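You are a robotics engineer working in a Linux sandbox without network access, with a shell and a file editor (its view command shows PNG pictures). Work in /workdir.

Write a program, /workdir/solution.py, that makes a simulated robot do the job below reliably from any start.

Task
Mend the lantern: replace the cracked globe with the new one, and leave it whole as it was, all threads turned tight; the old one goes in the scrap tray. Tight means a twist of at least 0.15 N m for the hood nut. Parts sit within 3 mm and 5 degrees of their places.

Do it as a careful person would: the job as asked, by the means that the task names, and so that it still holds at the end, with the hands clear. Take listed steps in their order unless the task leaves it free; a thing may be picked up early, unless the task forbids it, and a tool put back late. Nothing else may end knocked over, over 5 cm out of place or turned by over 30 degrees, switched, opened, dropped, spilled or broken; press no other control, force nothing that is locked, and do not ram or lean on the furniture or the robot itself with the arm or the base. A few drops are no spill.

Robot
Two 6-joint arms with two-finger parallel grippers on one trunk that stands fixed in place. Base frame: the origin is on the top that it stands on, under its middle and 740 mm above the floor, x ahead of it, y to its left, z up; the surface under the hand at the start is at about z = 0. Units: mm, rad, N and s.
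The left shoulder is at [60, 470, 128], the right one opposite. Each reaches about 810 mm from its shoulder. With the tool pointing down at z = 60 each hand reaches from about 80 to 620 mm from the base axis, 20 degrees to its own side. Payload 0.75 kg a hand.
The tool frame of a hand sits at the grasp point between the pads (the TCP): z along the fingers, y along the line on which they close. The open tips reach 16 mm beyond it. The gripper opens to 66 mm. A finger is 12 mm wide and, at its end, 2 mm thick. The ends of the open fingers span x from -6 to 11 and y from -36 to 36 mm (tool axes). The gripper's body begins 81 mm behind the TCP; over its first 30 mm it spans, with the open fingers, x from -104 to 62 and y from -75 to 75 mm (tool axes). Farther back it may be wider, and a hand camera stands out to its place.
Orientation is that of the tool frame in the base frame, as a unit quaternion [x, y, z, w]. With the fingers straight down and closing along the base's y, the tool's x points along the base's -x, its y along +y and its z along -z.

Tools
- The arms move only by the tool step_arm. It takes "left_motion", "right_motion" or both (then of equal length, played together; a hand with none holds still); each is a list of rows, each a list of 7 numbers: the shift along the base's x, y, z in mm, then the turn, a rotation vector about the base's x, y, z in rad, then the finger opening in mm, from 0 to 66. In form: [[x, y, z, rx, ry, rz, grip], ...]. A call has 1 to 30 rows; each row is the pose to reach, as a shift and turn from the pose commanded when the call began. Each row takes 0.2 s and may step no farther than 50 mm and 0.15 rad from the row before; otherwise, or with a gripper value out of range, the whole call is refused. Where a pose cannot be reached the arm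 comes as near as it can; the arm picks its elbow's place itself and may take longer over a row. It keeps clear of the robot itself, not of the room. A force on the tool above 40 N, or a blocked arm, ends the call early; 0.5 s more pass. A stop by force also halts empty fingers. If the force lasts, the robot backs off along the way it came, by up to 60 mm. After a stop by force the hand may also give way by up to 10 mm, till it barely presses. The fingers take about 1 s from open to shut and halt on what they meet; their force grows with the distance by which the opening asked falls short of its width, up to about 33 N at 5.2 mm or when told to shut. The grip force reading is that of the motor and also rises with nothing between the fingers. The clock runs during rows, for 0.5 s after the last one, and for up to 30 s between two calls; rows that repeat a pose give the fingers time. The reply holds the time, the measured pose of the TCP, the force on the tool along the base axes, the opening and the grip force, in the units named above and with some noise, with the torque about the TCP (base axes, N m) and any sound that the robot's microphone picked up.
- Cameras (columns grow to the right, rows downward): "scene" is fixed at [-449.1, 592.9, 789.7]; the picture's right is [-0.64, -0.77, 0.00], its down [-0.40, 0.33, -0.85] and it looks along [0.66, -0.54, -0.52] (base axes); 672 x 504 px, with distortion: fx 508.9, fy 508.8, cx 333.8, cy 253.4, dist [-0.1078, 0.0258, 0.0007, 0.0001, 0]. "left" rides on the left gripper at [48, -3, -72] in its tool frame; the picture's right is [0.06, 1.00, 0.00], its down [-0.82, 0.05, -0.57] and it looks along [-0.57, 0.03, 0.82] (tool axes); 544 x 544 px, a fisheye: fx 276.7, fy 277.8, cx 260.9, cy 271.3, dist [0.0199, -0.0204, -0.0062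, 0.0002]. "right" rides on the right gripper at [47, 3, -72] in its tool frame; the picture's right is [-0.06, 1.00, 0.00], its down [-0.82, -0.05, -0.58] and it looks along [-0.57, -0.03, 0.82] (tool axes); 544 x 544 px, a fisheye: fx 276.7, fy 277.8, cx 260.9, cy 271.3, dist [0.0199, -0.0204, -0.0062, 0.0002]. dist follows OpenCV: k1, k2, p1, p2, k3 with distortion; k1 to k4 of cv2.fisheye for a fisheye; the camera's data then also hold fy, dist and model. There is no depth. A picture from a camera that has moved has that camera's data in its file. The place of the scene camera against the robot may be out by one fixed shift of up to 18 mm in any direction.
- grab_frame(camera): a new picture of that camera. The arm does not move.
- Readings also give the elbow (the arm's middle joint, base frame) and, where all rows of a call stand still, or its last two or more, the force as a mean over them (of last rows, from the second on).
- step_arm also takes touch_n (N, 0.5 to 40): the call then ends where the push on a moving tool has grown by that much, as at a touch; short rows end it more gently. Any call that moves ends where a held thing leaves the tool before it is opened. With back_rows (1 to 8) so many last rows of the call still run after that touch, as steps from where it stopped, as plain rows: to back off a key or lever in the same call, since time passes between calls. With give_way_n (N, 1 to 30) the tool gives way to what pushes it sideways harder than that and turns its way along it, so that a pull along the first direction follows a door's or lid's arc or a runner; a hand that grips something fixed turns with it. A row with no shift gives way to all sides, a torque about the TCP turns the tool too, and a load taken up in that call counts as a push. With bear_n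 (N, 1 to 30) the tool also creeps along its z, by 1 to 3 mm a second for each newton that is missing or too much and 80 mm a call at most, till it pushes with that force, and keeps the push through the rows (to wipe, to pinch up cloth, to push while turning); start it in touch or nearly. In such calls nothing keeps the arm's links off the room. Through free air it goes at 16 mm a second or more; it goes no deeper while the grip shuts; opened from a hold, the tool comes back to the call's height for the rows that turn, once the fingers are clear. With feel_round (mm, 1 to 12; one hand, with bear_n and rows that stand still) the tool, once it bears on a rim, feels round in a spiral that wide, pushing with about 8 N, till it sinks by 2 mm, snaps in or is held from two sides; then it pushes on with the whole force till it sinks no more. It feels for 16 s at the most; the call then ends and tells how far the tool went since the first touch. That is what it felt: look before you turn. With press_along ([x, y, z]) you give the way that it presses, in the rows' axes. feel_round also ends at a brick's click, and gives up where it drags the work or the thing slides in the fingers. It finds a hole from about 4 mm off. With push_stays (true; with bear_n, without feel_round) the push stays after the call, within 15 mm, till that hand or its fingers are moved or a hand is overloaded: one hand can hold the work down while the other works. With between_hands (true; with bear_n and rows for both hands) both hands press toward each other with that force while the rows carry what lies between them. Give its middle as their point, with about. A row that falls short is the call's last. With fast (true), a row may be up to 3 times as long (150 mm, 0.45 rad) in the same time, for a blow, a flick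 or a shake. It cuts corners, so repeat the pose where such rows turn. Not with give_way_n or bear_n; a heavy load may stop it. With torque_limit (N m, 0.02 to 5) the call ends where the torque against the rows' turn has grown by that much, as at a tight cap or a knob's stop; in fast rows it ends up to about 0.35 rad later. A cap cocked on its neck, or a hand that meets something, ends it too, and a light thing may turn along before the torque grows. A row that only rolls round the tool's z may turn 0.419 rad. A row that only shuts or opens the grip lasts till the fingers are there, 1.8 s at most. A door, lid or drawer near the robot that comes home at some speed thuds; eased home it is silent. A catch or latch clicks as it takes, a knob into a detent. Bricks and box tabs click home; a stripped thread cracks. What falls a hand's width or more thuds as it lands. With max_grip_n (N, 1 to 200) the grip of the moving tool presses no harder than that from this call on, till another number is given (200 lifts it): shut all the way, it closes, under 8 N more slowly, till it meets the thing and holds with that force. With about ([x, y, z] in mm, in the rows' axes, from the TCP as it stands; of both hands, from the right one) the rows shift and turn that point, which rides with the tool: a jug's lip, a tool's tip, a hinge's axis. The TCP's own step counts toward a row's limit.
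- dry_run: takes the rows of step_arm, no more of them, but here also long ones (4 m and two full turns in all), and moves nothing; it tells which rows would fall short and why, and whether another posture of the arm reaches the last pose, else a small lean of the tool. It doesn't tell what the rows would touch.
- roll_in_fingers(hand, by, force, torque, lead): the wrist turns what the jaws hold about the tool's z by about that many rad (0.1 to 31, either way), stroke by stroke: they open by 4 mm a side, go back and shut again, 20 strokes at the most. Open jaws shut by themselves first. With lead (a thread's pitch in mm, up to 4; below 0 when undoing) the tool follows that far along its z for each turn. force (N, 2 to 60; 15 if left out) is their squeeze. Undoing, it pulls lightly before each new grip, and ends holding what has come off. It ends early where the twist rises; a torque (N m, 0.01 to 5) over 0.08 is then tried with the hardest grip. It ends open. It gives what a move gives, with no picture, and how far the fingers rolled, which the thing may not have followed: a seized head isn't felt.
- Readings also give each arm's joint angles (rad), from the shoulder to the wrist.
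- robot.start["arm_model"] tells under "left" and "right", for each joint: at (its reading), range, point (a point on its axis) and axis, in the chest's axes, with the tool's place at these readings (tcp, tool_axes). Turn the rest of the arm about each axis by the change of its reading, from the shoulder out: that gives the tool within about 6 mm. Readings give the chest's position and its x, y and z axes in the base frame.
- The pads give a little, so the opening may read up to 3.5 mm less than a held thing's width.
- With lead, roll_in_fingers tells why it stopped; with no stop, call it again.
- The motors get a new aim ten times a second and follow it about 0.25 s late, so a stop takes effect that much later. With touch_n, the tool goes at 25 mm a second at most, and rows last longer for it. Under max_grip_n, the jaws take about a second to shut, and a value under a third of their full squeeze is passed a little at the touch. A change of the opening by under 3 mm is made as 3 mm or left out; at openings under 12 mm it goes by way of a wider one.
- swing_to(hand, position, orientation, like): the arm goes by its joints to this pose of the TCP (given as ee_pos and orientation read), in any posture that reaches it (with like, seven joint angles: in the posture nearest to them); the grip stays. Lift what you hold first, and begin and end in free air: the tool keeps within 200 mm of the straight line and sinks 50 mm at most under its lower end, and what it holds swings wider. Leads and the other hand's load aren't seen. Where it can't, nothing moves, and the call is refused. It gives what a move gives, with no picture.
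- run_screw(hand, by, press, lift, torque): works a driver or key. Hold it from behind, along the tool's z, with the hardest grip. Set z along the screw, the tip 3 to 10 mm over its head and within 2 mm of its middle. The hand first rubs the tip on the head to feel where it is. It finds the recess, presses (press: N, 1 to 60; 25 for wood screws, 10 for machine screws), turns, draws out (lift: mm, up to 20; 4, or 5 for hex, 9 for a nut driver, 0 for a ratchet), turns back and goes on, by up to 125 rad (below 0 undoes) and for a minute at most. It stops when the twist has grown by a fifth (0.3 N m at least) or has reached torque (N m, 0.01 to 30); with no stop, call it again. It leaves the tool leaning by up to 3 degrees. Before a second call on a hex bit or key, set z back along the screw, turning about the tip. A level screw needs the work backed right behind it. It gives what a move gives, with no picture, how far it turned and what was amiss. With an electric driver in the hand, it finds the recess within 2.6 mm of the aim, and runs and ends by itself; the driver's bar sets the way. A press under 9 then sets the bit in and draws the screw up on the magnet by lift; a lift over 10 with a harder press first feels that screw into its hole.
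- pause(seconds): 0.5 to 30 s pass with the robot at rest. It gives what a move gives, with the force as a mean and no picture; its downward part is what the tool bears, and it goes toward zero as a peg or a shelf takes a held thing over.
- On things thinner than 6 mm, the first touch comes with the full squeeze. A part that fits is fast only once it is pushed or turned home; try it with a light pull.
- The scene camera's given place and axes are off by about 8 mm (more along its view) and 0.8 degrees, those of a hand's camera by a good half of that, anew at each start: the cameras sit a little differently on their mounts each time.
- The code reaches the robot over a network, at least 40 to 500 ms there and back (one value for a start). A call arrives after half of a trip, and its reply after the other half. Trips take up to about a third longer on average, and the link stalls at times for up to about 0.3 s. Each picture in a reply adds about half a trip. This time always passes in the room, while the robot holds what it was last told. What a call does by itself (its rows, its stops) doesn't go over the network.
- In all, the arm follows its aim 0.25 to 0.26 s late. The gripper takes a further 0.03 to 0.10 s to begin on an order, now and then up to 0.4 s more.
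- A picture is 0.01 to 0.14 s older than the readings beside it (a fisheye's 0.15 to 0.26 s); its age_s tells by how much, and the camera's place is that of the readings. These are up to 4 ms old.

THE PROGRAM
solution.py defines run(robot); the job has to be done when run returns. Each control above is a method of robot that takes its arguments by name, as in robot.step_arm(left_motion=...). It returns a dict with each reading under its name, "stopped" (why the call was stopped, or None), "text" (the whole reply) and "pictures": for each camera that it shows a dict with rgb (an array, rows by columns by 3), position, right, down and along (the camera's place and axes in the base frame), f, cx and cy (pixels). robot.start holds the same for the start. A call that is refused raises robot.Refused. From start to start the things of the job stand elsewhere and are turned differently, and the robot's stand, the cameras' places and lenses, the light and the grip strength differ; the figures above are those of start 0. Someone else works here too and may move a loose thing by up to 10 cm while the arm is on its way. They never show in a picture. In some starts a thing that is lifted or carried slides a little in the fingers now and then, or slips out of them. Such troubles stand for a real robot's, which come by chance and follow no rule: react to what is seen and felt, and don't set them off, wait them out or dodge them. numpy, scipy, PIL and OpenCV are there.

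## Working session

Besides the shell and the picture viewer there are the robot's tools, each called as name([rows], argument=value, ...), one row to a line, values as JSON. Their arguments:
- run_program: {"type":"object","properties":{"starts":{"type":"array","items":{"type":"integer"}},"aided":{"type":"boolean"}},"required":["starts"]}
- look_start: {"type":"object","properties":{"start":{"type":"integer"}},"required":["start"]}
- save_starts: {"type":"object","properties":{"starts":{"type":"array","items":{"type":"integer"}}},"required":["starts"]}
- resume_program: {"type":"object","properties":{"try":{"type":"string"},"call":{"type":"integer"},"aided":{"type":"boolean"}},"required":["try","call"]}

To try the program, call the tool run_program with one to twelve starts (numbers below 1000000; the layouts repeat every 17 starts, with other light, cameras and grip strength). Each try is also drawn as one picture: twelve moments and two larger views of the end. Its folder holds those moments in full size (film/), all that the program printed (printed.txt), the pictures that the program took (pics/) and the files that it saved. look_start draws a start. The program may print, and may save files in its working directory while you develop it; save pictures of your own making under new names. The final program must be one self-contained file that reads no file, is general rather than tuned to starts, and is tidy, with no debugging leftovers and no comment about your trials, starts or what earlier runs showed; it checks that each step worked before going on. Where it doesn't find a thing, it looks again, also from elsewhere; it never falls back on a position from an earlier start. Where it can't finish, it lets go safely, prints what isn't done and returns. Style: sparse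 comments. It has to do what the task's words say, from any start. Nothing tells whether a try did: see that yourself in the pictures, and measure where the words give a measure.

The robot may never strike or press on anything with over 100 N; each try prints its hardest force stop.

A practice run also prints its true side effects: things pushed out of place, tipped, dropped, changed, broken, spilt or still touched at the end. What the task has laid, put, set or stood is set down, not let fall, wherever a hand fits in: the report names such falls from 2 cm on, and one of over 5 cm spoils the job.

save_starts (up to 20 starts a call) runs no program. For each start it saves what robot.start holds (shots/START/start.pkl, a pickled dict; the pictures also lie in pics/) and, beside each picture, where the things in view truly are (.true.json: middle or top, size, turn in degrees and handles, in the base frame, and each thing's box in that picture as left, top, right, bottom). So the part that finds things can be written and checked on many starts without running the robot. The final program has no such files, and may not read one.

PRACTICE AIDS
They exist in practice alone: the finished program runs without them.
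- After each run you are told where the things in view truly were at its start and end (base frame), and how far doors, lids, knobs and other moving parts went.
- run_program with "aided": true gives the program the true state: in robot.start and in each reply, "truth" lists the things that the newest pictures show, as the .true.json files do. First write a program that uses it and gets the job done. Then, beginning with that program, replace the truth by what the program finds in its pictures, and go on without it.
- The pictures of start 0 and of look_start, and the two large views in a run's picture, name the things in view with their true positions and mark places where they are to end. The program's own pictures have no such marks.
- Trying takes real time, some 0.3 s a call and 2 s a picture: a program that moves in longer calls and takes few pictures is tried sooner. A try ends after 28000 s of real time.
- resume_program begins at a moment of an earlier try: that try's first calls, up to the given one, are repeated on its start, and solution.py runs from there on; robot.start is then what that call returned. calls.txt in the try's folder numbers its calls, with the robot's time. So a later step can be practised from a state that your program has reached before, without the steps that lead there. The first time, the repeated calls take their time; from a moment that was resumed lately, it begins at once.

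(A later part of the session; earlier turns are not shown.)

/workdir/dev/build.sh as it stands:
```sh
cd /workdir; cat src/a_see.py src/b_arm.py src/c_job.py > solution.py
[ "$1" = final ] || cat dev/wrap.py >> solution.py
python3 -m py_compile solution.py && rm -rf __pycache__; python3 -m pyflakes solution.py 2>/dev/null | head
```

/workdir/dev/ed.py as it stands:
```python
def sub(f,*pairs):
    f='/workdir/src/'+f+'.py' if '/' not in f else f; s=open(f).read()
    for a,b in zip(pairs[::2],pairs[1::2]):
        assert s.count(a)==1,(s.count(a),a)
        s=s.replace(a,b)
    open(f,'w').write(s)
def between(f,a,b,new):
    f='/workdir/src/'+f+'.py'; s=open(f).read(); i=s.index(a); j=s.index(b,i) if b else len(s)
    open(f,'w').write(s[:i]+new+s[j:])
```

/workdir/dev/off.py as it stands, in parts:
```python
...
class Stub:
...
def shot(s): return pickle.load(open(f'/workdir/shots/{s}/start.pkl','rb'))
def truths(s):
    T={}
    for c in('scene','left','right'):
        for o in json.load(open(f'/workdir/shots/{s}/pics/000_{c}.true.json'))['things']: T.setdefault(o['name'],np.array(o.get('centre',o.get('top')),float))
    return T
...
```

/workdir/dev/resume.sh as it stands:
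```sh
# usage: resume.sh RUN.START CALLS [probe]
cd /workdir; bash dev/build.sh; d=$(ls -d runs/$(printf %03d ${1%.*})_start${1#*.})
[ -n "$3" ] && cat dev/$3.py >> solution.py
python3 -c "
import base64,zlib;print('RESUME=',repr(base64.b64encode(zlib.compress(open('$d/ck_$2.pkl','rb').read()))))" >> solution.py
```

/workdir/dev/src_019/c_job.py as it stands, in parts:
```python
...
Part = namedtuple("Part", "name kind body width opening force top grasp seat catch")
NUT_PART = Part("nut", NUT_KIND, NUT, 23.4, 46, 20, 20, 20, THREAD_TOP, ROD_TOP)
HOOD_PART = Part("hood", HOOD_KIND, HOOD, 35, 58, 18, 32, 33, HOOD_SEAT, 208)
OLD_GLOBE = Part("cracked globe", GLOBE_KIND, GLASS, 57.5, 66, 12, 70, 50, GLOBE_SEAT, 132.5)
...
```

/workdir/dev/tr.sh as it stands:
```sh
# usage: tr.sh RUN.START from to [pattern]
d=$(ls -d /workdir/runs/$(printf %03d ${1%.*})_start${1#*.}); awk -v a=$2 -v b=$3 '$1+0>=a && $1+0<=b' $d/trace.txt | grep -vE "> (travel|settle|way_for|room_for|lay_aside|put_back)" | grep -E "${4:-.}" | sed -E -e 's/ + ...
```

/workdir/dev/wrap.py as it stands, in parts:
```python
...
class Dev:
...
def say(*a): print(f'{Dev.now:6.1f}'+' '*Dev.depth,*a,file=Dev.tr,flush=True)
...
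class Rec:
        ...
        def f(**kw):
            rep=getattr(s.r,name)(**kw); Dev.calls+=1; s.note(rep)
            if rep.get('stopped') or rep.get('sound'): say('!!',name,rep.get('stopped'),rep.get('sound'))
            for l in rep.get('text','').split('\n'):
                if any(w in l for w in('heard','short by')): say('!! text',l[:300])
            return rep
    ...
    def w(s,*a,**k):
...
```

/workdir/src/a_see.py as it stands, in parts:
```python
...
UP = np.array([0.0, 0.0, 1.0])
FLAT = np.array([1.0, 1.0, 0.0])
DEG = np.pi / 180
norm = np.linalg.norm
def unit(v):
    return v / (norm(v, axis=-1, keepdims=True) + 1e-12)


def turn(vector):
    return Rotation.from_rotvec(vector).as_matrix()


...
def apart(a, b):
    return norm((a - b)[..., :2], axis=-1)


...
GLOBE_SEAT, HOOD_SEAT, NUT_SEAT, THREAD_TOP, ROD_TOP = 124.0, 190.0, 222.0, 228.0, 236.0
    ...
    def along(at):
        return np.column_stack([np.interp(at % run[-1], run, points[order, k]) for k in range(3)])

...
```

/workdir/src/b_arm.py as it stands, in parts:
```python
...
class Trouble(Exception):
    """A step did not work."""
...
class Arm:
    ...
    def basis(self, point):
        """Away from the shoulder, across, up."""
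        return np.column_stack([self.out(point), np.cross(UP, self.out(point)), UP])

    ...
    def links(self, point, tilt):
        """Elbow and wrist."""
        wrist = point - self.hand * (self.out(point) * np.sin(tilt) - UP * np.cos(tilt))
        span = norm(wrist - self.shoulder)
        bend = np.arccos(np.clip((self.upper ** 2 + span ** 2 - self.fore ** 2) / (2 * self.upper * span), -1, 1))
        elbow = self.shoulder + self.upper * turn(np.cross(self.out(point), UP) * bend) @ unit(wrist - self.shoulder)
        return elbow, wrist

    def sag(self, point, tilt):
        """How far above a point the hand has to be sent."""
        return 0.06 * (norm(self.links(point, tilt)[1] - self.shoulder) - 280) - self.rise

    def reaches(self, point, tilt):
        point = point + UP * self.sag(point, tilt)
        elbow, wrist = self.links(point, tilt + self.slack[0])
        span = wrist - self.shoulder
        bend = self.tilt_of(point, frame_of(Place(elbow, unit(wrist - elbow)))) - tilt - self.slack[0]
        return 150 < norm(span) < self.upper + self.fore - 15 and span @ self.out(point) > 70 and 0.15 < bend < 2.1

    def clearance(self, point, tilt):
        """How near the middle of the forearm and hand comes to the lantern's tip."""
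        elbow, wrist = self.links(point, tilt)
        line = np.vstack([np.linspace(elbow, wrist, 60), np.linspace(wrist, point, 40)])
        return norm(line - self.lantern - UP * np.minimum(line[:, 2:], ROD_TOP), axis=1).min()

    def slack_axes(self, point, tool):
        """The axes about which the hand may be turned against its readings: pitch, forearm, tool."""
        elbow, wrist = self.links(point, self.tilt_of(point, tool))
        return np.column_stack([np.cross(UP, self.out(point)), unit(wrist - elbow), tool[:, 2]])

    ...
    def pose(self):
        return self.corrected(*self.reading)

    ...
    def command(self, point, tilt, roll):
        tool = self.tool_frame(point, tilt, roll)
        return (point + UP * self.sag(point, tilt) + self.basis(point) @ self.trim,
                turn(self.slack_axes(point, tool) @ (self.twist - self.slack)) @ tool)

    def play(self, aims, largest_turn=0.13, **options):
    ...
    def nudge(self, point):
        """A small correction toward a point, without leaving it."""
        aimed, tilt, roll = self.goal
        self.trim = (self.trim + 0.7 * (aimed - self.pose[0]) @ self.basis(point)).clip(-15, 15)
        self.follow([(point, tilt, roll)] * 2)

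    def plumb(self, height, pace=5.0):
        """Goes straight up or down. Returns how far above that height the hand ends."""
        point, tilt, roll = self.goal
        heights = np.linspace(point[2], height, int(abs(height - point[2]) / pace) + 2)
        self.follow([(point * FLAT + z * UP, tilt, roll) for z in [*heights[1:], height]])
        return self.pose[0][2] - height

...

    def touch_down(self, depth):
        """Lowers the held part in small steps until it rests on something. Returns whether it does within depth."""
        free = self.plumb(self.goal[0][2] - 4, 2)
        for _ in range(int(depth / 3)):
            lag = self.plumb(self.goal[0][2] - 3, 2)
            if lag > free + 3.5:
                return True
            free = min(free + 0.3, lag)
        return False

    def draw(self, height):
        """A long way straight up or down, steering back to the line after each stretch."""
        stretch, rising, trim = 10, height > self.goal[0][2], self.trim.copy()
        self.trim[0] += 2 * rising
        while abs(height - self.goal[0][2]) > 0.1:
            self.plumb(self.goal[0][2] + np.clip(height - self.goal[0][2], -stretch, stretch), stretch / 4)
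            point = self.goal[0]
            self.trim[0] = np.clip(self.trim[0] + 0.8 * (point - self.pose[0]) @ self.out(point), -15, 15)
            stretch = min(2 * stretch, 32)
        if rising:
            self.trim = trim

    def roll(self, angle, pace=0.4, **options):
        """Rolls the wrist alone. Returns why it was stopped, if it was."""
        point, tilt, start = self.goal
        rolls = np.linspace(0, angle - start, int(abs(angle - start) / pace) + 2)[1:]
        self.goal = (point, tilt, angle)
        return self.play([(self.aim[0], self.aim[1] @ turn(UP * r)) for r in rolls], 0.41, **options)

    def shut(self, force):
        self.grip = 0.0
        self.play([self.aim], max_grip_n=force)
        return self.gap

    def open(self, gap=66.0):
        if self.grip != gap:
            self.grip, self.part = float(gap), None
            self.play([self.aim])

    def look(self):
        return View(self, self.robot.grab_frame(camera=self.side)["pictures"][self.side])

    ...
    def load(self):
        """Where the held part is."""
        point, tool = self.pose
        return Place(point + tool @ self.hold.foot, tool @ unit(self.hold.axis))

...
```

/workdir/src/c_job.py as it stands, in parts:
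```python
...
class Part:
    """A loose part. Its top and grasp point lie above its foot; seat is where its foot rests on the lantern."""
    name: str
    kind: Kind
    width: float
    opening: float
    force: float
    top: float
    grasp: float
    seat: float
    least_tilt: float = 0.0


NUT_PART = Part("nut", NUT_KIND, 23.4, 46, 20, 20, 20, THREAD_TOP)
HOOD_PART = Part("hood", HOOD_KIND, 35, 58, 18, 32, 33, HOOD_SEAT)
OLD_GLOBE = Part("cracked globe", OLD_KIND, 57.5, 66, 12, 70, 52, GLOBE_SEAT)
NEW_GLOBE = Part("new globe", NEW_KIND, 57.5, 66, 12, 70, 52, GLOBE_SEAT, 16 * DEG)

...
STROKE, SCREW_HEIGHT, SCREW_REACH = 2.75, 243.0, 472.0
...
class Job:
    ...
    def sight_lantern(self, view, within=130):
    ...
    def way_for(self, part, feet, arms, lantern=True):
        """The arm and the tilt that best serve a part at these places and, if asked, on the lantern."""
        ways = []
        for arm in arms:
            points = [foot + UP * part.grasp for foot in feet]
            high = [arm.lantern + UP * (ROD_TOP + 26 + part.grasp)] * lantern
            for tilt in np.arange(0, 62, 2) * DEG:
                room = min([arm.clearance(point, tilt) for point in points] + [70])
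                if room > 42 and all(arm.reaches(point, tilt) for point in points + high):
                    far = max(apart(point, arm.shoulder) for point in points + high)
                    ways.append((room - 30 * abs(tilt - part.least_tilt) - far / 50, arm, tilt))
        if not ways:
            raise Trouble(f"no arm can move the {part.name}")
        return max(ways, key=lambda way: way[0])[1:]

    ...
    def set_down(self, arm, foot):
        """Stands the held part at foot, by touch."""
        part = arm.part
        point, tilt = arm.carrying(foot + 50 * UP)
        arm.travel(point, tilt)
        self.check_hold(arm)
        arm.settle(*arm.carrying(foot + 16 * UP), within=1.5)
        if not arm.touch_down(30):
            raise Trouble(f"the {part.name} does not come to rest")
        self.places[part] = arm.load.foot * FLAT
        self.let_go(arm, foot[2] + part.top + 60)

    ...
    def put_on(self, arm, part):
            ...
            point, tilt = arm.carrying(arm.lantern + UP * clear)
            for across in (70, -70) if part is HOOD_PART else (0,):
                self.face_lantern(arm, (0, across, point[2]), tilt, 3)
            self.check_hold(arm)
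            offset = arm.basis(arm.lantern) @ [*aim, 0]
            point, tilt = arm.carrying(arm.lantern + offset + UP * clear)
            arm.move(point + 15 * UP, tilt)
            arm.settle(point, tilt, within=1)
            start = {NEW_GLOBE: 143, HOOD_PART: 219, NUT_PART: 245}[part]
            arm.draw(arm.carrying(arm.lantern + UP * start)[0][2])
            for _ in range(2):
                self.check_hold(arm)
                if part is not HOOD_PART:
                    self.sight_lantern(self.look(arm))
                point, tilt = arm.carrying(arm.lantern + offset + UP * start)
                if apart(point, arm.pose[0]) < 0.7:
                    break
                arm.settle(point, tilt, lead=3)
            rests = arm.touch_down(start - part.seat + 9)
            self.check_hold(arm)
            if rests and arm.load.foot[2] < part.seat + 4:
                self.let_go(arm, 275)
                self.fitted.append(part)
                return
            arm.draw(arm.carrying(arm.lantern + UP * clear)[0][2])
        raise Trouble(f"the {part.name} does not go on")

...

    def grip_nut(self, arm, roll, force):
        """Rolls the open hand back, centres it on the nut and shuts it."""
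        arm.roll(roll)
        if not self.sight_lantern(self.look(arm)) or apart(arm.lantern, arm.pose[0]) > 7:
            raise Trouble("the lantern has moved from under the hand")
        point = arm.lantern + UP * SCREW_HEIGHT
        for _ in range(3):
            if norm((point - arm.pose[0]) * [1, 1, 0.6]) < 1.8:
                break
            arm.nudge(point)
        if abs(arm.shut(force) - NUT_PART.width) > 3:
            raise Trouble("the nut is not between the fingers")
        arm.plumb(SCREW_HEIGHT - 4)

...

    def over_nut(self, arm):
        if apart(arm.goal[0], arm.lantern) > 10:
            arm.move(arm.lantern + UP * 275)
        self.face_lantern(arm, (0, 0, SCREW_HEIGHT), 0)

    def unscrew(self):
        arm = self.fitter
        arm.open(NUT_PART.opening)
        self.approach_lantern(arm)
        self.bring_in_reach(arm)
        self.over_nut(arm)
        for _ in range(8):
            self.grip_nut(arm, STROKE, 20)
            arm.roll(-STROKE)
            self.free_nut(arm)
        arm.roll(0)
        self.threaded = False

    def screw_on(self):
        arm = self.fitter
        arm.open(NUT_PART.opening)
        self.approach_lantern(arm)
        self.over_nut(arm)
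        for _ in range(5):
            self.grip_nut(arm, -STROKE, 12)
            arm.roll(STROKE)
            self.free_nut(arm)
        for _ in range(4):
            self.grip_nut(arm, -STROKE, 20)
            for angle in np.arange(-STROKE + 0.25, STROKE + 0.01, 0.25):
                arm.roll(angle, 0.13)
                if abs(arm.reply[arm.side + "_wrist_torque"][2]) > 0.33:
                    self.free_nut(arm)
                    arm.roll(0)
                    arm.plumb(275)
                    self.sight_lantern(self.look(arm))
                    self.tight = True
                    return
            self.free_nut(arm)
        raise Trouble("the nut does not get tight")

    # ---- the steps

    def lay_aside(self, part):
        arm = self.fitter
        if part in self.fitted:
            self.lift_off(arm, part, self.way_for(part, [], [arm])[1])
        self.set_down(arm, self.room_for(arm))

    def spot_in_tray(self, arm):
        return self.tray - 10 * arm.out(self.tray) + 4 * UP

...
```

```bash
cd /workdir; bash dev/tr.sh 20.0 280 800 "CK|check_hold|touch_down|find v|> put_on|way_for" | cut -c1-165
```

```text
 285.1 find v20 HOODED_KIND Fit([165.4 -139.1 0.4] tilt[-0.2 0.3] [0.91 0.97 0.88] n144)
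 297.8 find v21 HOODED_KIND Fit([165.4 -138.2 -0.1] tilt[-0.3 0.3] [1. 1. 0.] n185)
 309.6 check_hold v22 Fit([165.8 -136.5 252.2] tilt[0.5 -0.3] [0.98 0.88] n104) hold [-1. -0.1 32.7] [0.2 -0.5 -57.3]
 315.1 check_hold v23 Fit([325.8 -103.8 51.5] tilt[0.1 -0.8] [0.98 0.75] n102) hold [-1. -0.1 32.7] [0.1 -0.4 -57.3]
 331.7 touch_down True foot [329.1 -99.5 -0.5] lantern [164.3 -137.2]
 342.0 next_step CK 166 scrap_old_globe 
 342.0 way_for (R,0.56)
 353.1 find v24 SOOTY_KIND Fit([162.9 -138.4 -0.9] tilt[0.4 0.3] [0.9 0.94 0.71 0.7] n144)
 368.4 find v25 SOOTY_KIND Fit([164.6 -140.4 -0.5] tilt[0.3 0.6] [0.92 1. 0.81 0.79] n222)
 374.6 find v26 SOOTY_KIND Fit([165.5 -136.7 0.2] tilt[-0.1 -0.5] [0.93 0.98 0.87 0.77] n227)
 394.3 check_hold v27 Fit([166.8 -137.5 251.5] tilt[-0.4 -0.8] [0.76] n96) hold [26.3 -0.1 44.8] [-29.4 0.1 -49.2]
 403.7 check_hold v29 Fit([228.3 148. 61.2] tilt[-0.6 -0.9] [0.48] n60) hold [26.1 -0. 45.4] [-28.6 0.2 -49.7]
 417.9 touch_down True foot [229.2 152.2 15.5] lantern [165.4 -138.5]
 428.8 next_step CK 208 fit (new globe)
 428.8 way_for (R,0.28)
 437.5 find v30 NEW_KIND Fit([163.2 -315.7 -1.8] tilt[-0.2 0.1] [1. 1.] n175)
 450.2 find v31 NEW_KIND Fit([163.3 -316.3 -0.4] tilt[-0.4 -0.1] [0.95 0.96] n287)
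 460.4 check_hold v32 Fit([159.9 -320.8 34.2] tilt[-0.1 0.3] [0.68 0.84] n172) hold [14.7 -0.1 49.2] [-15. 0.2 -55.3]
 460.4 > put_on R new globe 
 470.5 find v33 BARE_KIND Fit([165.6 -136.7 3.5] tilt[-0.1 -0.1] [1. 1. 0.] n99)
 470.5 check_hold v34 Fit([167. -140.9 250.] tilt[-0.5 0.3] [0.64 0.83] n168) hold [14.7 -0.4 49.3] [-14.9 0.7 -55.3]
 493.8 check_hold v35 Fit([167.2 -138. 143.6] tilt[-0.5 -0.3] [0.55 0.73] n146) hold [15.3 -0.4 49.] [-15.5 0.5 -55.2]
 493.8 find v36 BARE_KIND Fit([165.4 -138. -1.1] tilt[0. -0.] [0.97 0.98 0.] n136)
 505.1 check_hold v37 Fit([165.3 -137. 145.7] tilt[-0.7 -0.2] [0.58 0.71] n147) hold [15.3 -0.5 49.] [-15.5 0.6 -55.2]
 505.1 find v38 BARE_KIND Fit([165.5 -137.7 0.1] tilt[-0.1 -0.] [0.97 0.98 0.] n136)
 519.6 touch_down True foot [167. -137.1 121.9] lantern [165.2 -137.9]
 519.6 check_hold v39 Fit([167.4 -137.4 121.9] tilt[-0.8 0.] [0.38 0.66] n119) hold [15.5 -1. 48.9] [-15.9 1.2 -55.]
 533.1 next_step CK 261 fit (hood)
 533.1 way_for (R,0.00)
 539.2 find v40 HOOD_KIND Fit([329.3 -98.8 -1.5] tilt[0.2 0.2] [1. 0.] n103)
 551.5 find v41 HOOD_KIND Fit([329.4 -99.2 -0.7] tilt[-0.3 -0.1] [1. 0.] n160)
 561.0 check_hold v42 Fit([327.6 -104.3 25.9] tilt[0.3 0.3] [0.98 0.] n102) hold [-0.7 -0.2 31.5] [1.6 0.1 -57.3]
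 561.0 > put_on R hood 
 572.3 find v43 GLAZED_KIND Fit([164.6 -137.3 -4.5] tilt[0.2 0.1] [1. 0.8 0.52 0.83] n106)
 579.2 find v44 GLAZED_KIND Fit([166.5 -137.1 -1.3] tilt[-0.2 0.3] [1. 0.68 0.64 0.92] n106)
 579.2 check_hold v45 Fit([231.1 -157.6 249.8] tilt[0.4 -0.] [0.97 0.] n100) hold [-0.7 -0.2 31.7] [1.7 0.1 -57.3]
 593.9 check_hold v46 Fit([165.8 -137.1 217.5] tilt[-0.1 -0.4] [0.98 0.] n103) hold [-0.7 -0.2 31.7] [1.8 0.2 -57.3]
 597.0 check_hold v47 Fit([165.1 -136.1 218.1] tilt[-0. -0.1] [0.99 0.] n102) hold [-0.7 -0.2 31.7] [1.8 0.1 -57.3]
 613.5 touch_down True foot [165.6 -137.2 193.4] lantern [165.4 -136.3]
 613.5 check_hold v48 Fit([165.6 -137.2 193.4] tilt[-0.6 -1.5] [0.97 0.] n102) hold [-0.7 -0.2 31.7] [1.7 0.3 -57.3]
 623.2 next_step CK 308 fit (nut)
 623.2 way_for (R,0.00)
 633.6 find v49 NUT_KIND Fit([275.3 -550.1 1.6] tilt[-3.9 2.] [0.78] n29)
 645.8 find v50 NUT_KIND Fit([273.1 -549.5 3.9] tilt[-1. -1.2] [0.89] n57)
 657.6 find v51 NUT_KIND Fit([273.3 -549.5 3.] tilt[0.4 -1.] [0.87] n55)
 667.1 check_hold v52 Fit([267.9 -547.4 38.9] tilt[0.1 -1.7] [0.86] n43) hold [-0.7 0.2 18.8] [0.7 -1.6 -57.3]
 667.1 > put_on R nut 
 681.4 find v53 HOODED_KIND Fit([165. -137.1 2.8] tilt[0.3 0.1] [1. 1. 0.] n117)
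 681.4 check_hold v54 Fit([165.9 -135.2 249.1] tilt[0.3 0.1] [0.62] n31) hold [-0.9 -0.1 18.9] [1. -0.4 -57.3]
 691.5 check_hold v55 Fit([167.4 -138. 245.5] tilt[0.4 0.] [0.54] n27) hold [-0.8 -0.1 18.8] [0.8 -0.5 -57.3]
 691.5 find v56 HOODED_KIND Fit([166. -136.1 0.7] tilt[0.1 -0.] [0.97 1. 0.] n119)
 703.1 check_hold v57 Fit([166.1 -137.1 244.7] tilt[0.6 -0.2] [0.54] n27) hold [-0.7 -0.1 18.7] [0.8 -0.6 -57.3]
 703.1 find v58 HOODED_KIND Fit([165.7 -136.5 0.4] tilt[0.2 0.] [1. 1. 0.] n121)
 725.9 touch_down True foot [165.3 -137.8 228.] lantern [166.2 -136.4]
 725.9 check_hold v59 Fit([165.2 -138. 228.2] tilt[0.7 -1.5] [0.54] n27) hold [-0.5 -0. 18.5] [1.2 -1. -57.3]
 734.2 next_step CK 363 screw_on 
 745.5 find v60 HOODED_KIND Fit([166.4 -137.7 0.5] tilt[-0.1 -0.1] [1. 0.81 0.] n134)
 756.1 find v61 HOODED_KIND Fit([166.1 -137.8 0.4] tilt[0. -0.1] [1. 0.81 0.] n137)
 759.9 find v62 HOODED_KIND Fit([166.4 -134.8 0.2] tilt[0.1 -0.7] [1. 0.8 0.] n137)
 777.4 find v63 HOODED_KIND Fit([166.2 -137.4 -0.3] tilt[0.1 -0.5] [1. 0.81 0.] n136)
 795.8 find v64 HOODED_KIND Fit([166.2 -137.9 0.1] tilt[0.1 -0.5] [1. 0.81 0.] n137)
```

```bash
cd /workdir; F=1 W=200 bash dev/tr.sh 20.0 403 425 | sed 's/rot \[[^]]*\]//; s/trim \[[^]]*\]//' | cut -c1-120; F=1 W=200 bash dev/tr.sh 20.0 850 975 | grep -vE "grip_nut|free_nut|find" | sed -E 's/rot \[[^ ]* [^ ]* ([^]]*)\]/rz \1/; s/trim \[[^]]*\]//; s/ r \[[^ ]* [^ ]* / z/' | cut -c1-110 | tail -50
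```

```text
 403.7 r [227.1 149.9 106.] t31 off [-2.5 -1.5 7.5]   gap 57.5 F [0.2, 0.8, 1.7] Tz 0.05
 403.7 check_hold v29 Fit([228.3 148. 61.2] tilt[-0.6 -0.9] [0.48] n60) hold [26.1 -0. 45.4] [-28.6 0.2 -49.7]
 406.7 r [227.4 150.4 72.4] t30 off [-3.3 1.4 -2.9]   gap 57.5 F [2.2, 6.5, -0.6] Tz 0.05
 409.2 r [227.4 150.4 72.4] t30 off [-1.5 0.6 -5.2]   gap 57.5 F [3.0, 13.6, -1.5] Tz 0.05
 411.6 r [227.4 150.4 72.4] t30 off [0. -0.7 -0.9]   gap 57.5 F [3.7, 11.9, -0.4] Tz 0.06
 413.3 r [227.4 150.4 68.4] t30 off [1. -0.9 3.8]   gap 57.5 F [1.4, 7.0, 0.1] Tz 0.09
 414.9 r [227.4 150.4 65.4] t30 off [1.2 -1. 5.2]   gap 57.5 F [3.2, 8.2, 0.2] Tz 0.06
 416.4 r [227.4 150.4 62.4] t30 off [1.4 -1. 6.7]   gap 57.5 F [2.0, 7.1, 1.1] Tz 0.05
 417.9 r [227.4 150.4 59.4] t30 off [1.6 -1.1 8.5]   gap 57.5 F [2.4, 4.4, 1.3] Tz 0.09
 417.9 touch_down True foot [229.2 152.2 15.5] lantern [165.4 -138.5]
 417.9 > let_go R 134.00 
 419.2 r [227.4 150.4 63.4] t30 off [0.3 -1.1 3.4]   gap 57.5 F [0.7, 3.1, -0.4] Tz 0.05
 420.6 open r [227.4 150.4 63.4] t30 off [1.2 -0.9 3.8]   gap 65.5 F [1.8, 9.5, 0.9] Tz -0.05
 420.6 > draw 134.00 
 422.7 r [227.4 150.4 73.4] t30 off [-0.6 -0.7 -3.8]   gap 65.5 F [-0.9, -3.7, -2.6] Tz 0.0
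 425.0 r [227.4 150.4 93.4] t30 off [2. -0.8 -4.7]   gap 65.5 F [0.0, -2.5, -3.7] Tz -0.05
 891.4 open z243.] t0 r2.75 off [-1. 1.8 -0.7] rz 0.3  gap 46.2 F [-1.8, -3.3, -3.8] Tz 0.06
 896.1 roll z243.] t0 r-2.75 off [0.1 1.2 1.7] rz -0.7  gap 46.2 F [-0.2, 0.3, 1.6] Tz -0.11
 896.1 take_bearing r slack [1. -1. 1.3] rise -3.6 lantern [165.8 -140.6] true [230.0, 140.0, 39.0] tilt 0
 898.8 z243.] t0 r-2.75 off [1.9 0.5 0.8] rz -0.2  gap 46.2 F [0.4, 5.0, 3.5] Tz -0.07
 900.1 z243.] t0 r-2.75 off [1.4 0.1 -1.3] rz -0.2  gap 46.2 F [0.5, 6.2, 2.3] Tz -0.11
 902.1 shut z243.] t0 r-2.75 off [1.4 0.6 -1.4] rz -0.2  gap 23.8 F [1.1, 6.8, 3.3] Tz -0.12
 903.5 z239.] t0 r-2.75 off [1.3 0.5 2.6] rz -0.1  gap 23.8 F [0.2, 4.9, 7.4] Tz -0.1
 904.8 roll z239.] t0 r-2.50 off [1.1 0.1 2.5] rz 0.6  gap 23.8 F [1.7, 6.1, 7.7] Tz 0.08
 906.1 roll z239.] t0 r-2.25 off [0.7 -0.4 2.4] rz 0.7  gap 23.8 F [0.6, 2.0, 2.4] Tz 0.1
 907.5 roll z239.] t0 r-2.00 off [0.3 -0.8 2.4] rz 0.4  gap 23.8 F [0.5, 0.2, 3.1] Tz 0.12
 908.9 roll z239.] t0 r-1.75 off [-0.5 -1.1 2.3] rz 0.4  gap 23.5 F [-0.3, -1.6, 2.1] Tz 0.15
 910.3 roll z239.] t0 r-1.50 off [-1. -1.1 2.2] rz 0.3  gap 23.5 F [-0.4, -0.4, 2.7] Tz 0.12
 911.7 roll z239.] t0 r-1.25 off [-1.3 -1. 2.1] rz 0.5  gap 23.5 F [-0.7, -4.4, 0.0] Tz 0.1
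 913.0 roll z239.] t0 r-1.00 off [-1.8 -0.7 2.] rz 0.6  gap 23.5 F [-1.3, -3.5, 0.5] Tz 0.16
 914.4 roll z239.] t0 r-0.75 off [-2.3 -0.6 1.9] rz 0.5  gap 23.5 F [-2.1, -3.7, 0.1] Tz 0.14
 915.8 roll z239.] t0 r-0.50 off [-1.9 0.2 1.8] rz 0.5  gap 23.5 F [-0.7, -2.3, 3.1] Tz 0.12
 917.1 roll z239.] t0 r-0.25 off [-1.7 0.7 1.7] rz 0.6  gap 23.5 F [-2.7, -2.5, 1.8] Tz 0.12
 918.5 roll z239.] t0 off [-1.8 1.2 1.9] rz 0.6  gap 23.5 F [-0.8, -1.3, 1.8] Tz 0.09
 919.9 roll z239.] t0 r0.25 off [-1.8 1.5 1.9] rz 0.6  gap 23.5 F [-1.6, 0.1, 5.9] Tz 0.13
 921.3 roll z239.] t0 r0.50 off [-1.4 1.9 2.] rz 1.  gap 23.5 F [-0.8, 1.4, 3.7] Tz 0.14
 922.6 roll z239.] t0 r0.75 off [-1. 2. 2.] rz 0.8  gap 23.5 F [-1.3, 0.2, 1.5] Tz 0.1
 924.0 roll z239.] t0 r1.00 off [-0.6 2.3 1.7] rz 0.5  gap 23.5 F [-1.0, 1.1, 4.0] Tz 0.13
 925.2 roll z239.] t0 r1.25 off [-0.1 2.2 1.7] rz 0.5  gap 23.5 F [-0.9, 2.4, 5.1] Tz 0.11
 926.6 roll z239.] t0 r1.50 off [0.6 1.7 1.5] rz 0.8  gap 23.5 F [0.3, 5.4, 4.2] Tz 0.1
 928.0 roll z239.] t0 r1.75 off [0.8 1.9 1.5] rz 1.  gap 23.5 F [-0.5, 2.6, 2.2] Tz 0.09
 929.3 roll z239.] t0 r2.00 off [0.1 1. 1.5] rz 0.5  gap 23.5 F [-0.1, -0.4, 0.1] Tz 0.08
 930.8 roll z239.] t0 r2.25 off [0.6 0.8 1.6] rz 0.4  gap 23.5 F [0.5, 3.8, 4.8] Tz 0.14
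 932.1 roll z239.] t0 r2.50 off [-0.1 -0.1 1.3] rz 1.  gap 23.5 F [-0.4, 1.1, 1.1] Tz 0.22
 933.4 roll z239.] t0 r2.75 off [1. -0.6 1.4] rz 0.5  gap 23.2 F [1.8, 4.4, 3.5] Tz 0.16
 934.9 z243.] t0 r2.75 off [-0.6 -0.8 -2.6] rz 0.4  gap 23.2 F [-1.9, -3.7, -0.2] Tz 0.03
 936.4 open z243.] t0 r2.75 off [-1.4 -1. -2.7] rz 0.2  gap 46.2 F [-0.5, -3.6, -3.4] Tz 0.03
 941.2 roll z243.] t0 r-2.75 off [-2. -1.9 -1.3] rz -1.  gap 46.2 F [-0.4, -1.1, -1.0] Tz -0.06
 941.2 take_bearing r slack [1.1 -1. 1.3] rise -3.6 lantern [167.8 -146.3] true [230.0, 140.0, 39.0] tilt 0
 943.9 z243.] t0 r-2.75 off [2.7 0.7 -1.6] rz -0.  gap 46.2 F [1.1, 6.8, 3.3] Tz -0.01
 945.2 z243.] t0 r-2.75 off [1.7 0.7 -1.5] rz -0.  gap 46.2 F [1.7, 5.9, 2.6] Tz 0.01
 946.5 z243.] t0 r-2.75 off [0.4 0.1 -0.1] rz -0.1  gap 46.2 F [2.1, 7.2, 1.8] Tz -0.04
 948.7 shut z243.] t0 r-2.75 off [-0.3 0. 0.9] rz -0.1  gap 24.0 F [0.3, 5.4, 0.3] Tz -0.11
 950.0 z239.] t0 r-2.75 off [-0.2 1. 4.6] rz -0.1  gap 24.0 F [-0.1, 6.5, 7.0] Tz -0.09
 951.9 roll z239.] t0 r-2.50 off [-0.6 0.8 3.8] rz 0.6  gap 23.2 F [2.2, 5.6, 4.1] Tz 0.21
 953.2 roll z239.] t0 r-2.25 off [-0.9 0.2 4.1] rz 0.8  gap 23.2 F [2.4, 4.1, 5.0] Tz 0.35
 954.6 z243.] t0 r-2.25 off [-2.7 0.1 -0.1] rz 0.4  gap 23.2 F [-1.2, -3.0, -0.7] Tz 0.07
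 956.6 open z243.] t0 r-2.25 off [-3.4 0.1 0.1] rz 0.2  gap 46.2 F [-0.9, -0.7, -0.2] Tz -0.04
 958.8 roll z243.] t0 off [-4.3 -0.8 0.4] rz 0.9  gap 46.2 F [-2.0, -4.7, -3.7] Tz 0.05
 961.4 z275.] t0 off [-3. -0.8 2.8] rz 0.3  gap 46.2 F [-2.3, -6.7, -4.4] Tz 0.05
 961.4 take_bearing r slack [0.7 -0.8 1.3] rise -3.4 lantern [168. -149.] true [230.0, 140.0, 39.0] tilt 0
 961.4 next_step CK 494 None 
 961.4 > park R 
 967.6 z360.] t0 off [-0.1 -1.7 4.9] rz 0.  gap 46.2 F [5.5, 1.0, 5.8] Tz 0.05
 967.6 > park L 
 968.7 l [307.4 434.9 360.] t2 off [-0.8 -0.1 6.5] rz -0.  gap 66.0 F [0.3, 0.0, -0.9] Tz 0.0
```

```bash
cd /workdir; cat > dev/yaw.py <<'E'
import sys,pickle,glob
for r in sys.argv[1:]:
    a,b=r.split('.'); V=pickle.load(open(f'/workdir/runs/{int(a):03d}_start{b}/log.pkl','rb'))['views']; last=None; o=''
    for i,d in enumerate(V):
        t=d['truth'].get('canister lantern'); n=d['truth'].get('hood nut')
        if t and (t,n and n[0][2])!=last: o+=f"{d['time']:.0f}s:{t[0][0]:.0f},{t[0][1]:.0f} t{t[1]} y{t[2]} n{n and (n[0][2],n[2])} | "; last=(t,n and n[0][2])
    print(r,o.replace('.0',''))
E
python3 dev/yaw.py 20.0 20.1 20.4; tail -5 runs/020_start0/printed.txt; ls runs/020_start0
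```

```text
20.0 3s:178,-130 t0 y-40 n(232, -40) | 87s:178,-131 t0 y-40 n(233, -95) | 107s:178,-131 t0 y-40 n(234, -136) | 125s:178,-129 t0 y-39 n(235, -180) | 159s:178,-129 t0 y-39 n(236, 85) | 177s:178,-129 t0 y-39 n(237, 46) | 194s:178,-129 t0 y-39 n(238, 3) | 230s:178,-129 t0 y-39 n(263, -43) | 239s:178,-129 t0 y-39 n(52, -135) | 285s:178,-129 t0 y-39 n(10, -132) | 634s:177,-129 t0 y-39 n(10, -132) | 667s:177,-129 t0 y-39 n(46, -132) | 681s:177,-129 t0 y-39 n(259, -39) | 692s:177,-129 t0 y-39 n(255, -39) | 726s:178,-130 t0 y-39 n(238, -39) | 746s:177,-131 t0 y-39 n(238, -39) | 777s:178,-132 t0 y-39 n(237, 12) | 796s:178,-133 t0 y-39 n(236, 58) | 815s:178,-132 t0 y-39 n(235, 102) | 834s:177,-132 t0 y-40 n(235, 148) | 853s:177,-132 t0 y-40 n(234, -158) | 896s:177,-134 t0 y-41 n(233, -118) | 941s:181,-140 t0 y-53 n(232, -69) | 961s:183,-147 t0 y-67 n(232, -86) | 
20.1 4s:266,-38 t0 y-66 n(232, -66) | 68s:264,-41 t0 y-64 n(233, -109) | 84s:264,-42 t0 y-64 n(234, -155) | 101s:263,-42 t0 y-63 n(235, 150) | 118s:263,-42 t0 y-62 n(235, 106) | 134s:260,-44 t0 y-61 n(236, 60) | 150s:257,-43 t0 y-57 n(237, 8) | 165s:259,-42 t0 y-56 n(238, -33) | 194s:259,-42 t0 y-56 n(267, -78) | 199s:259,-42 t0 y-56 n(58, -85) | 235s:259,-42 t0 y-56 n(10, -85) | 249s:259,-41 t0 y-56 n(10, -85) | 314s:259,-42 t0 y-56 n(10, -85) | 
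20.4 2s:315,18 t0 y-177 n(232, -177) | 80s:291,59 t0 y-177 n(232, -177) | 99s:290,60 t0 y-177 n(233, 133) | 118s:290,61 t0 y-176 n(234, 95) | 137s:289,62 t0 y-176 n(235, 52) | 170s:289,62 t0 y-176 n(236, -46) | 187s:289,62 t0 y-176 n(237, -84) | 203s:290,62 t0 y-176 n(238, -121) | 235s:290,62 t0 y-176 n(267, -164) | 241s:290,62 t0 y-176 n(59, 176) | 277s:290,62 t0 y-176 n(10, 175) | 298s:289,62 t0 y-176 n(10, 175) | 
sim 969 real 1915 calls 496 views 71
calls.txt
ck_101.pkl
ck_132.pkl
ck_14.pkl
ck_166.pkl
ck_208.pkl
ck_261.pkl
ck_308.pkl
ck_363.pkl
ck_494.pkl
film
film.png
im
log.pkl
pics
printed.txt
solution.py
trace.txt
```

View /workdir/runs/020_start0/film.png

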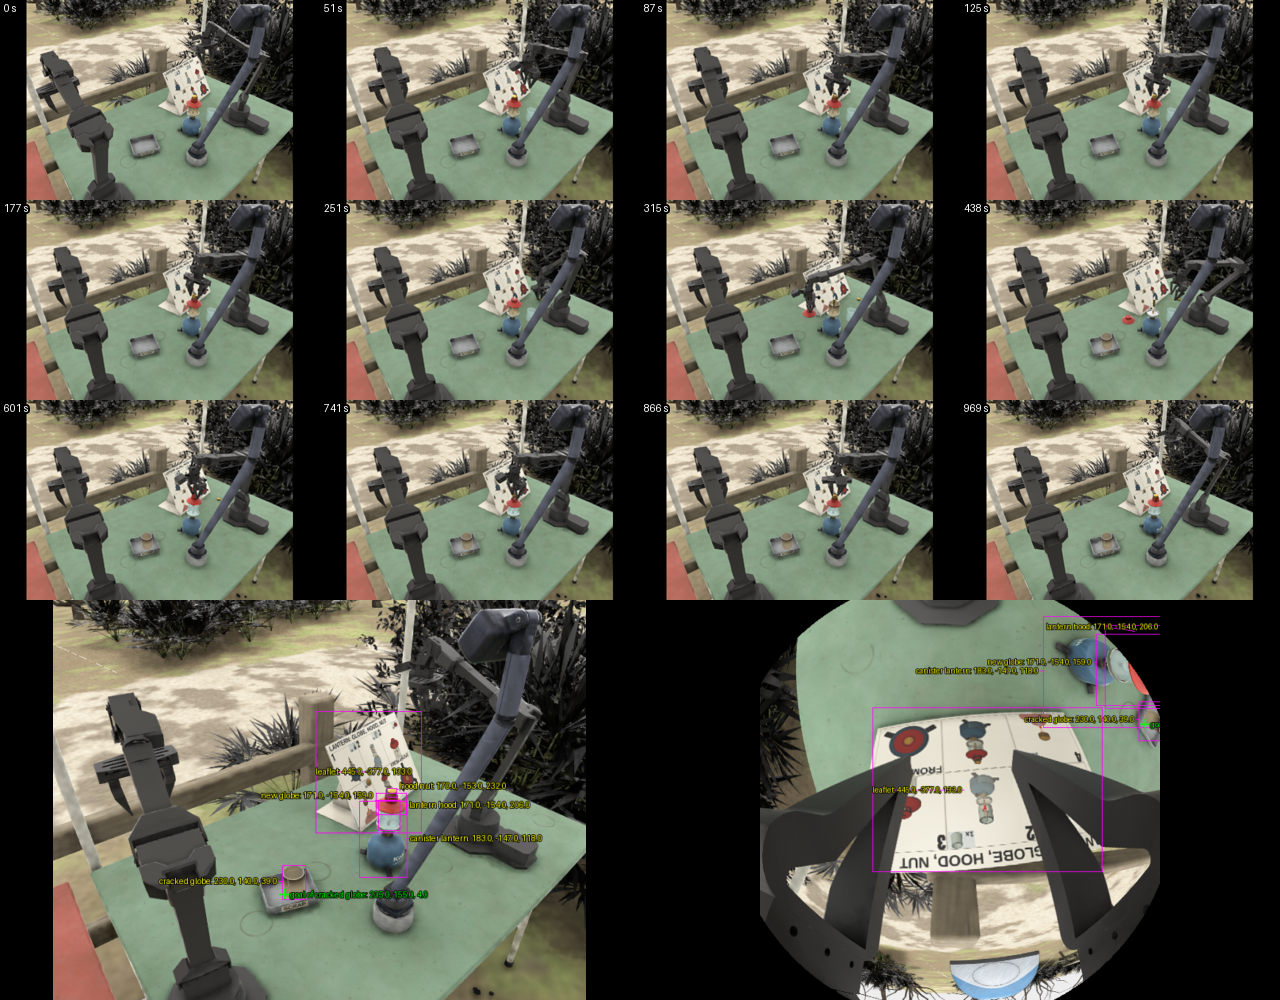

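```bash
cd /workdir; python3 - <<'E'
exec(open('dev/ed.py').read())
between('b_arm','    def reaches(self','    def clearance','''    def posture(self, point, tilt):
        """How far the wrist is from the shoulder, and how much it is bent."""
        elbow, wrist = self.links(point + UP * self.sag(point, tilt), tilt + self.slack[0])
        span, forearm, out = wrist - self.shoulder, wrist - elbow, self.out(point)
        return norm(span) * (span @ out > 70), np.arctan2(forearm @ out, -forearm[2]) - tilt - self.slack[0]

    def reaches(self, point, tilt):
        span, bend = self.posture(point, tilt)
        return 150 < span < self.upper + self.fore - 15 and 0.06 < bend < 2.1

''')
sub('b_arm','''        return (point + UP * self.sag(point, tilt) + self.basis(point) @ self.trim,
                turn(self.slack_axes(point, tool) @ (self.twist - self.slack)) @ tool)
''','''        tool = turn(self.slack_axes(point, tool) @ (self.twist - self.slack)) @ tool
        point = point + UP * self.sag(point, tilt) + self.basis(point) @ self.trim
        span = point - self.hand * tool[:, 2] - self.shoulder
        return point - unit(span) * max(0, norm(span) + 6 - self.upper - self.fore), tool
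''')
between('b_arm','    def touch_down','    def draw','''    def touch_down(self, height):
        """Lowers the held part in small steps until it rests on something, which is expected at that height."""
        lag = free = self.plumb(self.goal[0][2] - 4, 2)
        while self.load.foot[2] > height - 15:
            before, lag = lag, self.plumb(self.goal[0][2] - 3, 2)
            due = self.load.foot[2] < height + 2
            if lag - free > (3.5 if due else 8) and lag - before > (1.6 if due else 2.1):
                return True
            if lag - free > 16:
                break
            free = min(free + 0.3, lag)
        return False

''')
sub('c_job','''seat is where its foot rests on the lantern."""''','''on the lantern, its foot rests at seat,
    or at catch if it is off centre."""''',
'''    seat: float
''','''    seat: float
    catch: float
''',
'20, 20, THREAD_TOP)','20, 20, THREAD_TOP, ROD_TOP)','32, 33, HOOD_SEAT)','32, 33, HOOD_SEAT, 208)','70, 52, GLOBE_SEAT)','70, 52, GLOBE_SEAT, 132.5)',
'GLOBE_SEAT, 16 * DEG)','GLOBE_SEAT, 132.5, 16 * DEG)',
'arm.touch_down(30)','arm.touch_down(foot[2])',
'start = {NEW_GLOBE: 143, HOOD_PART: 219, NUT_PART: 245}[part]','start = part.catch + 10',
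'arm.touch_down(start - part.seat + 9)','arm.touch_down(part.seat)',
'arm.load.foot[2] < part.seat + 4:','arm.load.foot[2] < (part.seat + part.catch) / 2:',
'''                    far = max(apart(point, arm.shoulder) for point in points + high)
                    ways.append((room - 30 * abs(tilt - part.least_tilt) - far / 50, arm, tilt))
''','''                    spans, bends = np.transpose([arm.posture(point, tilt) for point in points + high])
                    strain = 0.3 * max(0, spans.max() - 540) + 100 * max(0, 0.2 - bends.min())
                    ways.append((room - strain - 30 * abs(tilt - part.least_tilt), arm, tilt))
''',
'''            points = [foot + UP * part.grasp for foot in feet]''','''            points = [foot + UP * (part.grasp + up) for foot in feet for up in (0, 50)]''')
between('c_job','    def grip_nut','    def over_nut','''    def grip_nut(self, arm, roll, force, press):
        """Rolls the open hand back, shuts it on the nut and bears down, which keeps the lantern from turning along."""
        arm.roll(roll)
        if not self.sight_lantern(self.look(arm)) or apart(arm.lantern, arm.pose[0]) > 7:
            raise Trouble("the lantern has moved from under the hand")
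        point = arm.lantern + UP * SCREW_HEIGHT
        for _ in range(3):
            if norm((point - arm.pose[0]) * [1, 1, 0.6]) < 1.5:
                break
            arm.nudge(point)
        if abs(arm.shut(force) - NUT_PART.width) > 3:
            raise Trouble("the nut is not between the fingers")
        arm.plumb(arm.pose[0][2] - press)

    def free_nut(self, arm):
        arm.plumb(arm.pose[0][2] - 1)
        arm.open(NUT_PART.opening)
        arm.plumb(SCREW_HEIGHT)

''')
sub('c_job','self.grip_nut(arm, STROKE, 20)','self.grip_nut(arm, STROKE, 20, 5)')
between('c_job','        for _ in range(5):\n            self.grip_nut(arm, -STROKE, 12)','    # ---- the steps','''        for stroke in range(12):
            self.grip_nut(arm, -STROKE, *((33, 14) if stroke else (15, 4)))
            if arm.roll(STROKE, 0.08 if stroke > 4 else 0.4, torque_limit=0.2):
                say(arm.reply["text"])
                for _ in range(4):
                    arm.roll(arm.goal[2] + 0.04)
                self.tight = True
            self.free_nut(arm)
            if self.tight:
                arm.roll(0)
                arm.plumb(275)
                self.sight_lantern(self.look(arm))
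                say(Dev.truth)
                return
        raise Trouble("the nut does not get tight")

''')
E
cat > dev/c3.py <<'E'
exec(open('/workdir/dev/w.py').read().split("if __name__")[0])
for k in range(17):
    j=Job(Stub(shot(k))); T=truths(k); L=T['cracked globe']*FLAT; j.tray=T['scrap tray']*FLAT
    j.fitter=f=min(j.arms,key=lambda a:apart(a.shoulder,L))
    if apart(L,f.shoulder)>SCREW_REACH: L=L+f.out(L)*(SCREW_REACH-15-apart(L,f.shoulder))
    for a in j.arms: a.lantern=L
    o=f'{k:2d}'
    for p,feet in((OLD_GLOBE,[j.spot_in_tray(f)]),(NEW_GLOBE,[T['new globe']*FLAT]),(HOOD_PART,[]),(NUT_PART,[])):
        try:
            a,t=j.way_for(p,feet,j.arms if feet else [f]); P=[x+UP*p.grasp for x in feet]+[L+UP*(262+p.grasp)]; S=np.array([a.posture(x,t) for x in P])
            o+=f' | {a.side[0]} t{t/DEG:3.0f} span{S[:,0].max():4.0f} bend{S[:,1].min()/DEG:3.0f}'+(f' c{a.clearance(P[0],t):4.0f}' if feet else '')
        except Trouble: o+=' | none'
    print(o)
E
python3 dev/c3.py; bash dev/resume.sh 20.0 363
```

```text
 0 | r t 36 span 532 bend 36 c  45 | r t 16 span 487 bend 38 c 178 | r t  0 span 515 bend105 | r t  0 span 505 bend103
 1 | r t 36 span 531 bend 36 c  92 | r t 26 span 538 bend 25 c 291 | r t 22 span 538 bend 83 | r t 18 span 542 bend 87
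 2 | r t 10 span 521 bend 64 c  90 | r t 16 span 502 bend 35 c 192 | r t  0 span 531 bend107 | r t  0 span 522 bend104
 3 | r t 50 span 531 bend 19 c 107 | r t 22 span 543 bend 28 c 237 | r t 18 span 543 bend 89 | r t 16 span 540 bend 89
 4 | l t 22 span 543 bend 35 c 244 | l t 60 span 579 bend 17 c  73 | l t 18 span 543 bend 89 | l t 16 span 540 bend 89
 5 | r t 22 span 525 bend 52 c  64 | r t 16 span 507 bend 34 c 181 | r t  0 span 537 bend107 | r t  0 span 528 bend104
 6 | r t 10 span 521 bend 64 c 127 | r t 16 span 464 bend 42 c 199 | r t  0 span 488 bend104 | r t  0 span 478 bend101
 7 | r t 16 span 525 bend 59 c  72 | r t 16 span 478 bend 39 c 217 | r t  0 span 504 bend105 | r t  0 span 494 bend102
 8 | r t  0 span 524 bend 75 c  82 | r t 16 span 470 bend 42 c 169 | r t  0 span 495 bend104 | r t  0 span 485 bend102
 9 | r t 22 span 530 bend 53 c  68 | r t 16 span 515 bend 40 c 163 | r t  2 span 540 bend106 | r t  0 span 536 bend105
10 | l t 34 span 551 bend 11 c 239 | r t 26 span 538 bend 21 c 213 | r t 22 span 538 bend 83 | r t 18 span 542 bend 87
11 | r t 10 span 522 bend 65 c 140 | r t 16 span 465 bend 36 c 224 | r t  0 span 490 bend104 | r t  0 span 480 bend101
12 | l t 34 span 580 bend 12 c 194 | r t 22 span 543 bend 27 c 212 | r t 18 span 543 bend 89 | r t 16 span 540 bend 89
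13 | l t 32 span 567 bend 14 c 210 | r t 18 span 540 bend 37 c 260 | r t 14 span 538 bend 93 | r t 10 span 542 bend 96
14 | l t 34 span 560 bend 11 c 223 | r t 22 span 543 bend 27 c 225 | r t 18 span 543 bend 89 | r t 16 span 540 bend 89
15 | r t 26 span 527 bend 47 c  87 | r t 16 span 515 bend 35 c 158 | r t  2 span 540 bend106 | r t  0 span 536 bend105
16 | r t 30 span 524 bend 42 c 134 | r t 20 span 537 bend 34 c 255 | r t 14 span 543 bend 93 | r t 12 span 540 bend 93
```

resume_program(try="020_start0", call=363, aided=true)

```text
start 0: the program ran to its end; ended at 930 s after 89 calls; force stops 0; side effects: none; picture: runs/021_start0/film.png
truly, at the start (base frame, mm): canister lantern middle [178.0, -130.0, 118.0], turned -40.0 degrees; new globe middle [166.0, -319.0, 35.0], turned 104.0 degrees; lantern hood middle [169.0, -141.0, 206.0], turned -40.0 degrees; hood nut middle [169.0, -141.0, 232.0], turned -40.0 degrees; cracked globe middle [169.0, -141.0, 159.0], turned -40.0 degrees; scrap tray top [235.0, 155.0, 4.0], turned -110.0 degrees; leaflet middle [445.0, -377.0, 133.0], turned -79.0 degrees
truly, at the end (base frame, mm): canister lantern middle [180.0, -143.0, 118.0], turned -47.0 degrees; new globe middle [169.0, -152.0, 159.0], turned 112.0 degrees; lantern hood middle [171.0, -153.0, 206.0], turned -44.0 degrees; hood nut middle [170.0, -153.0, 232.0], turned -70.0 degrees; cracked globe middle [230.0, 140.0, 39.0], turned -36.0 degrees; scrap tray top [235.0, 155.0, 4.0], turned -110.0 degrees; scrap tray middle [235.0, 155.0, 14.0], turned -110.0 degrees; leaflet middle [445.0, -377.0, 133.0], turned -79.0 degrees
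FAILED Trouble('the lantern has moved from under the hand')
sim 929 real 305 calls 452 views 10
```

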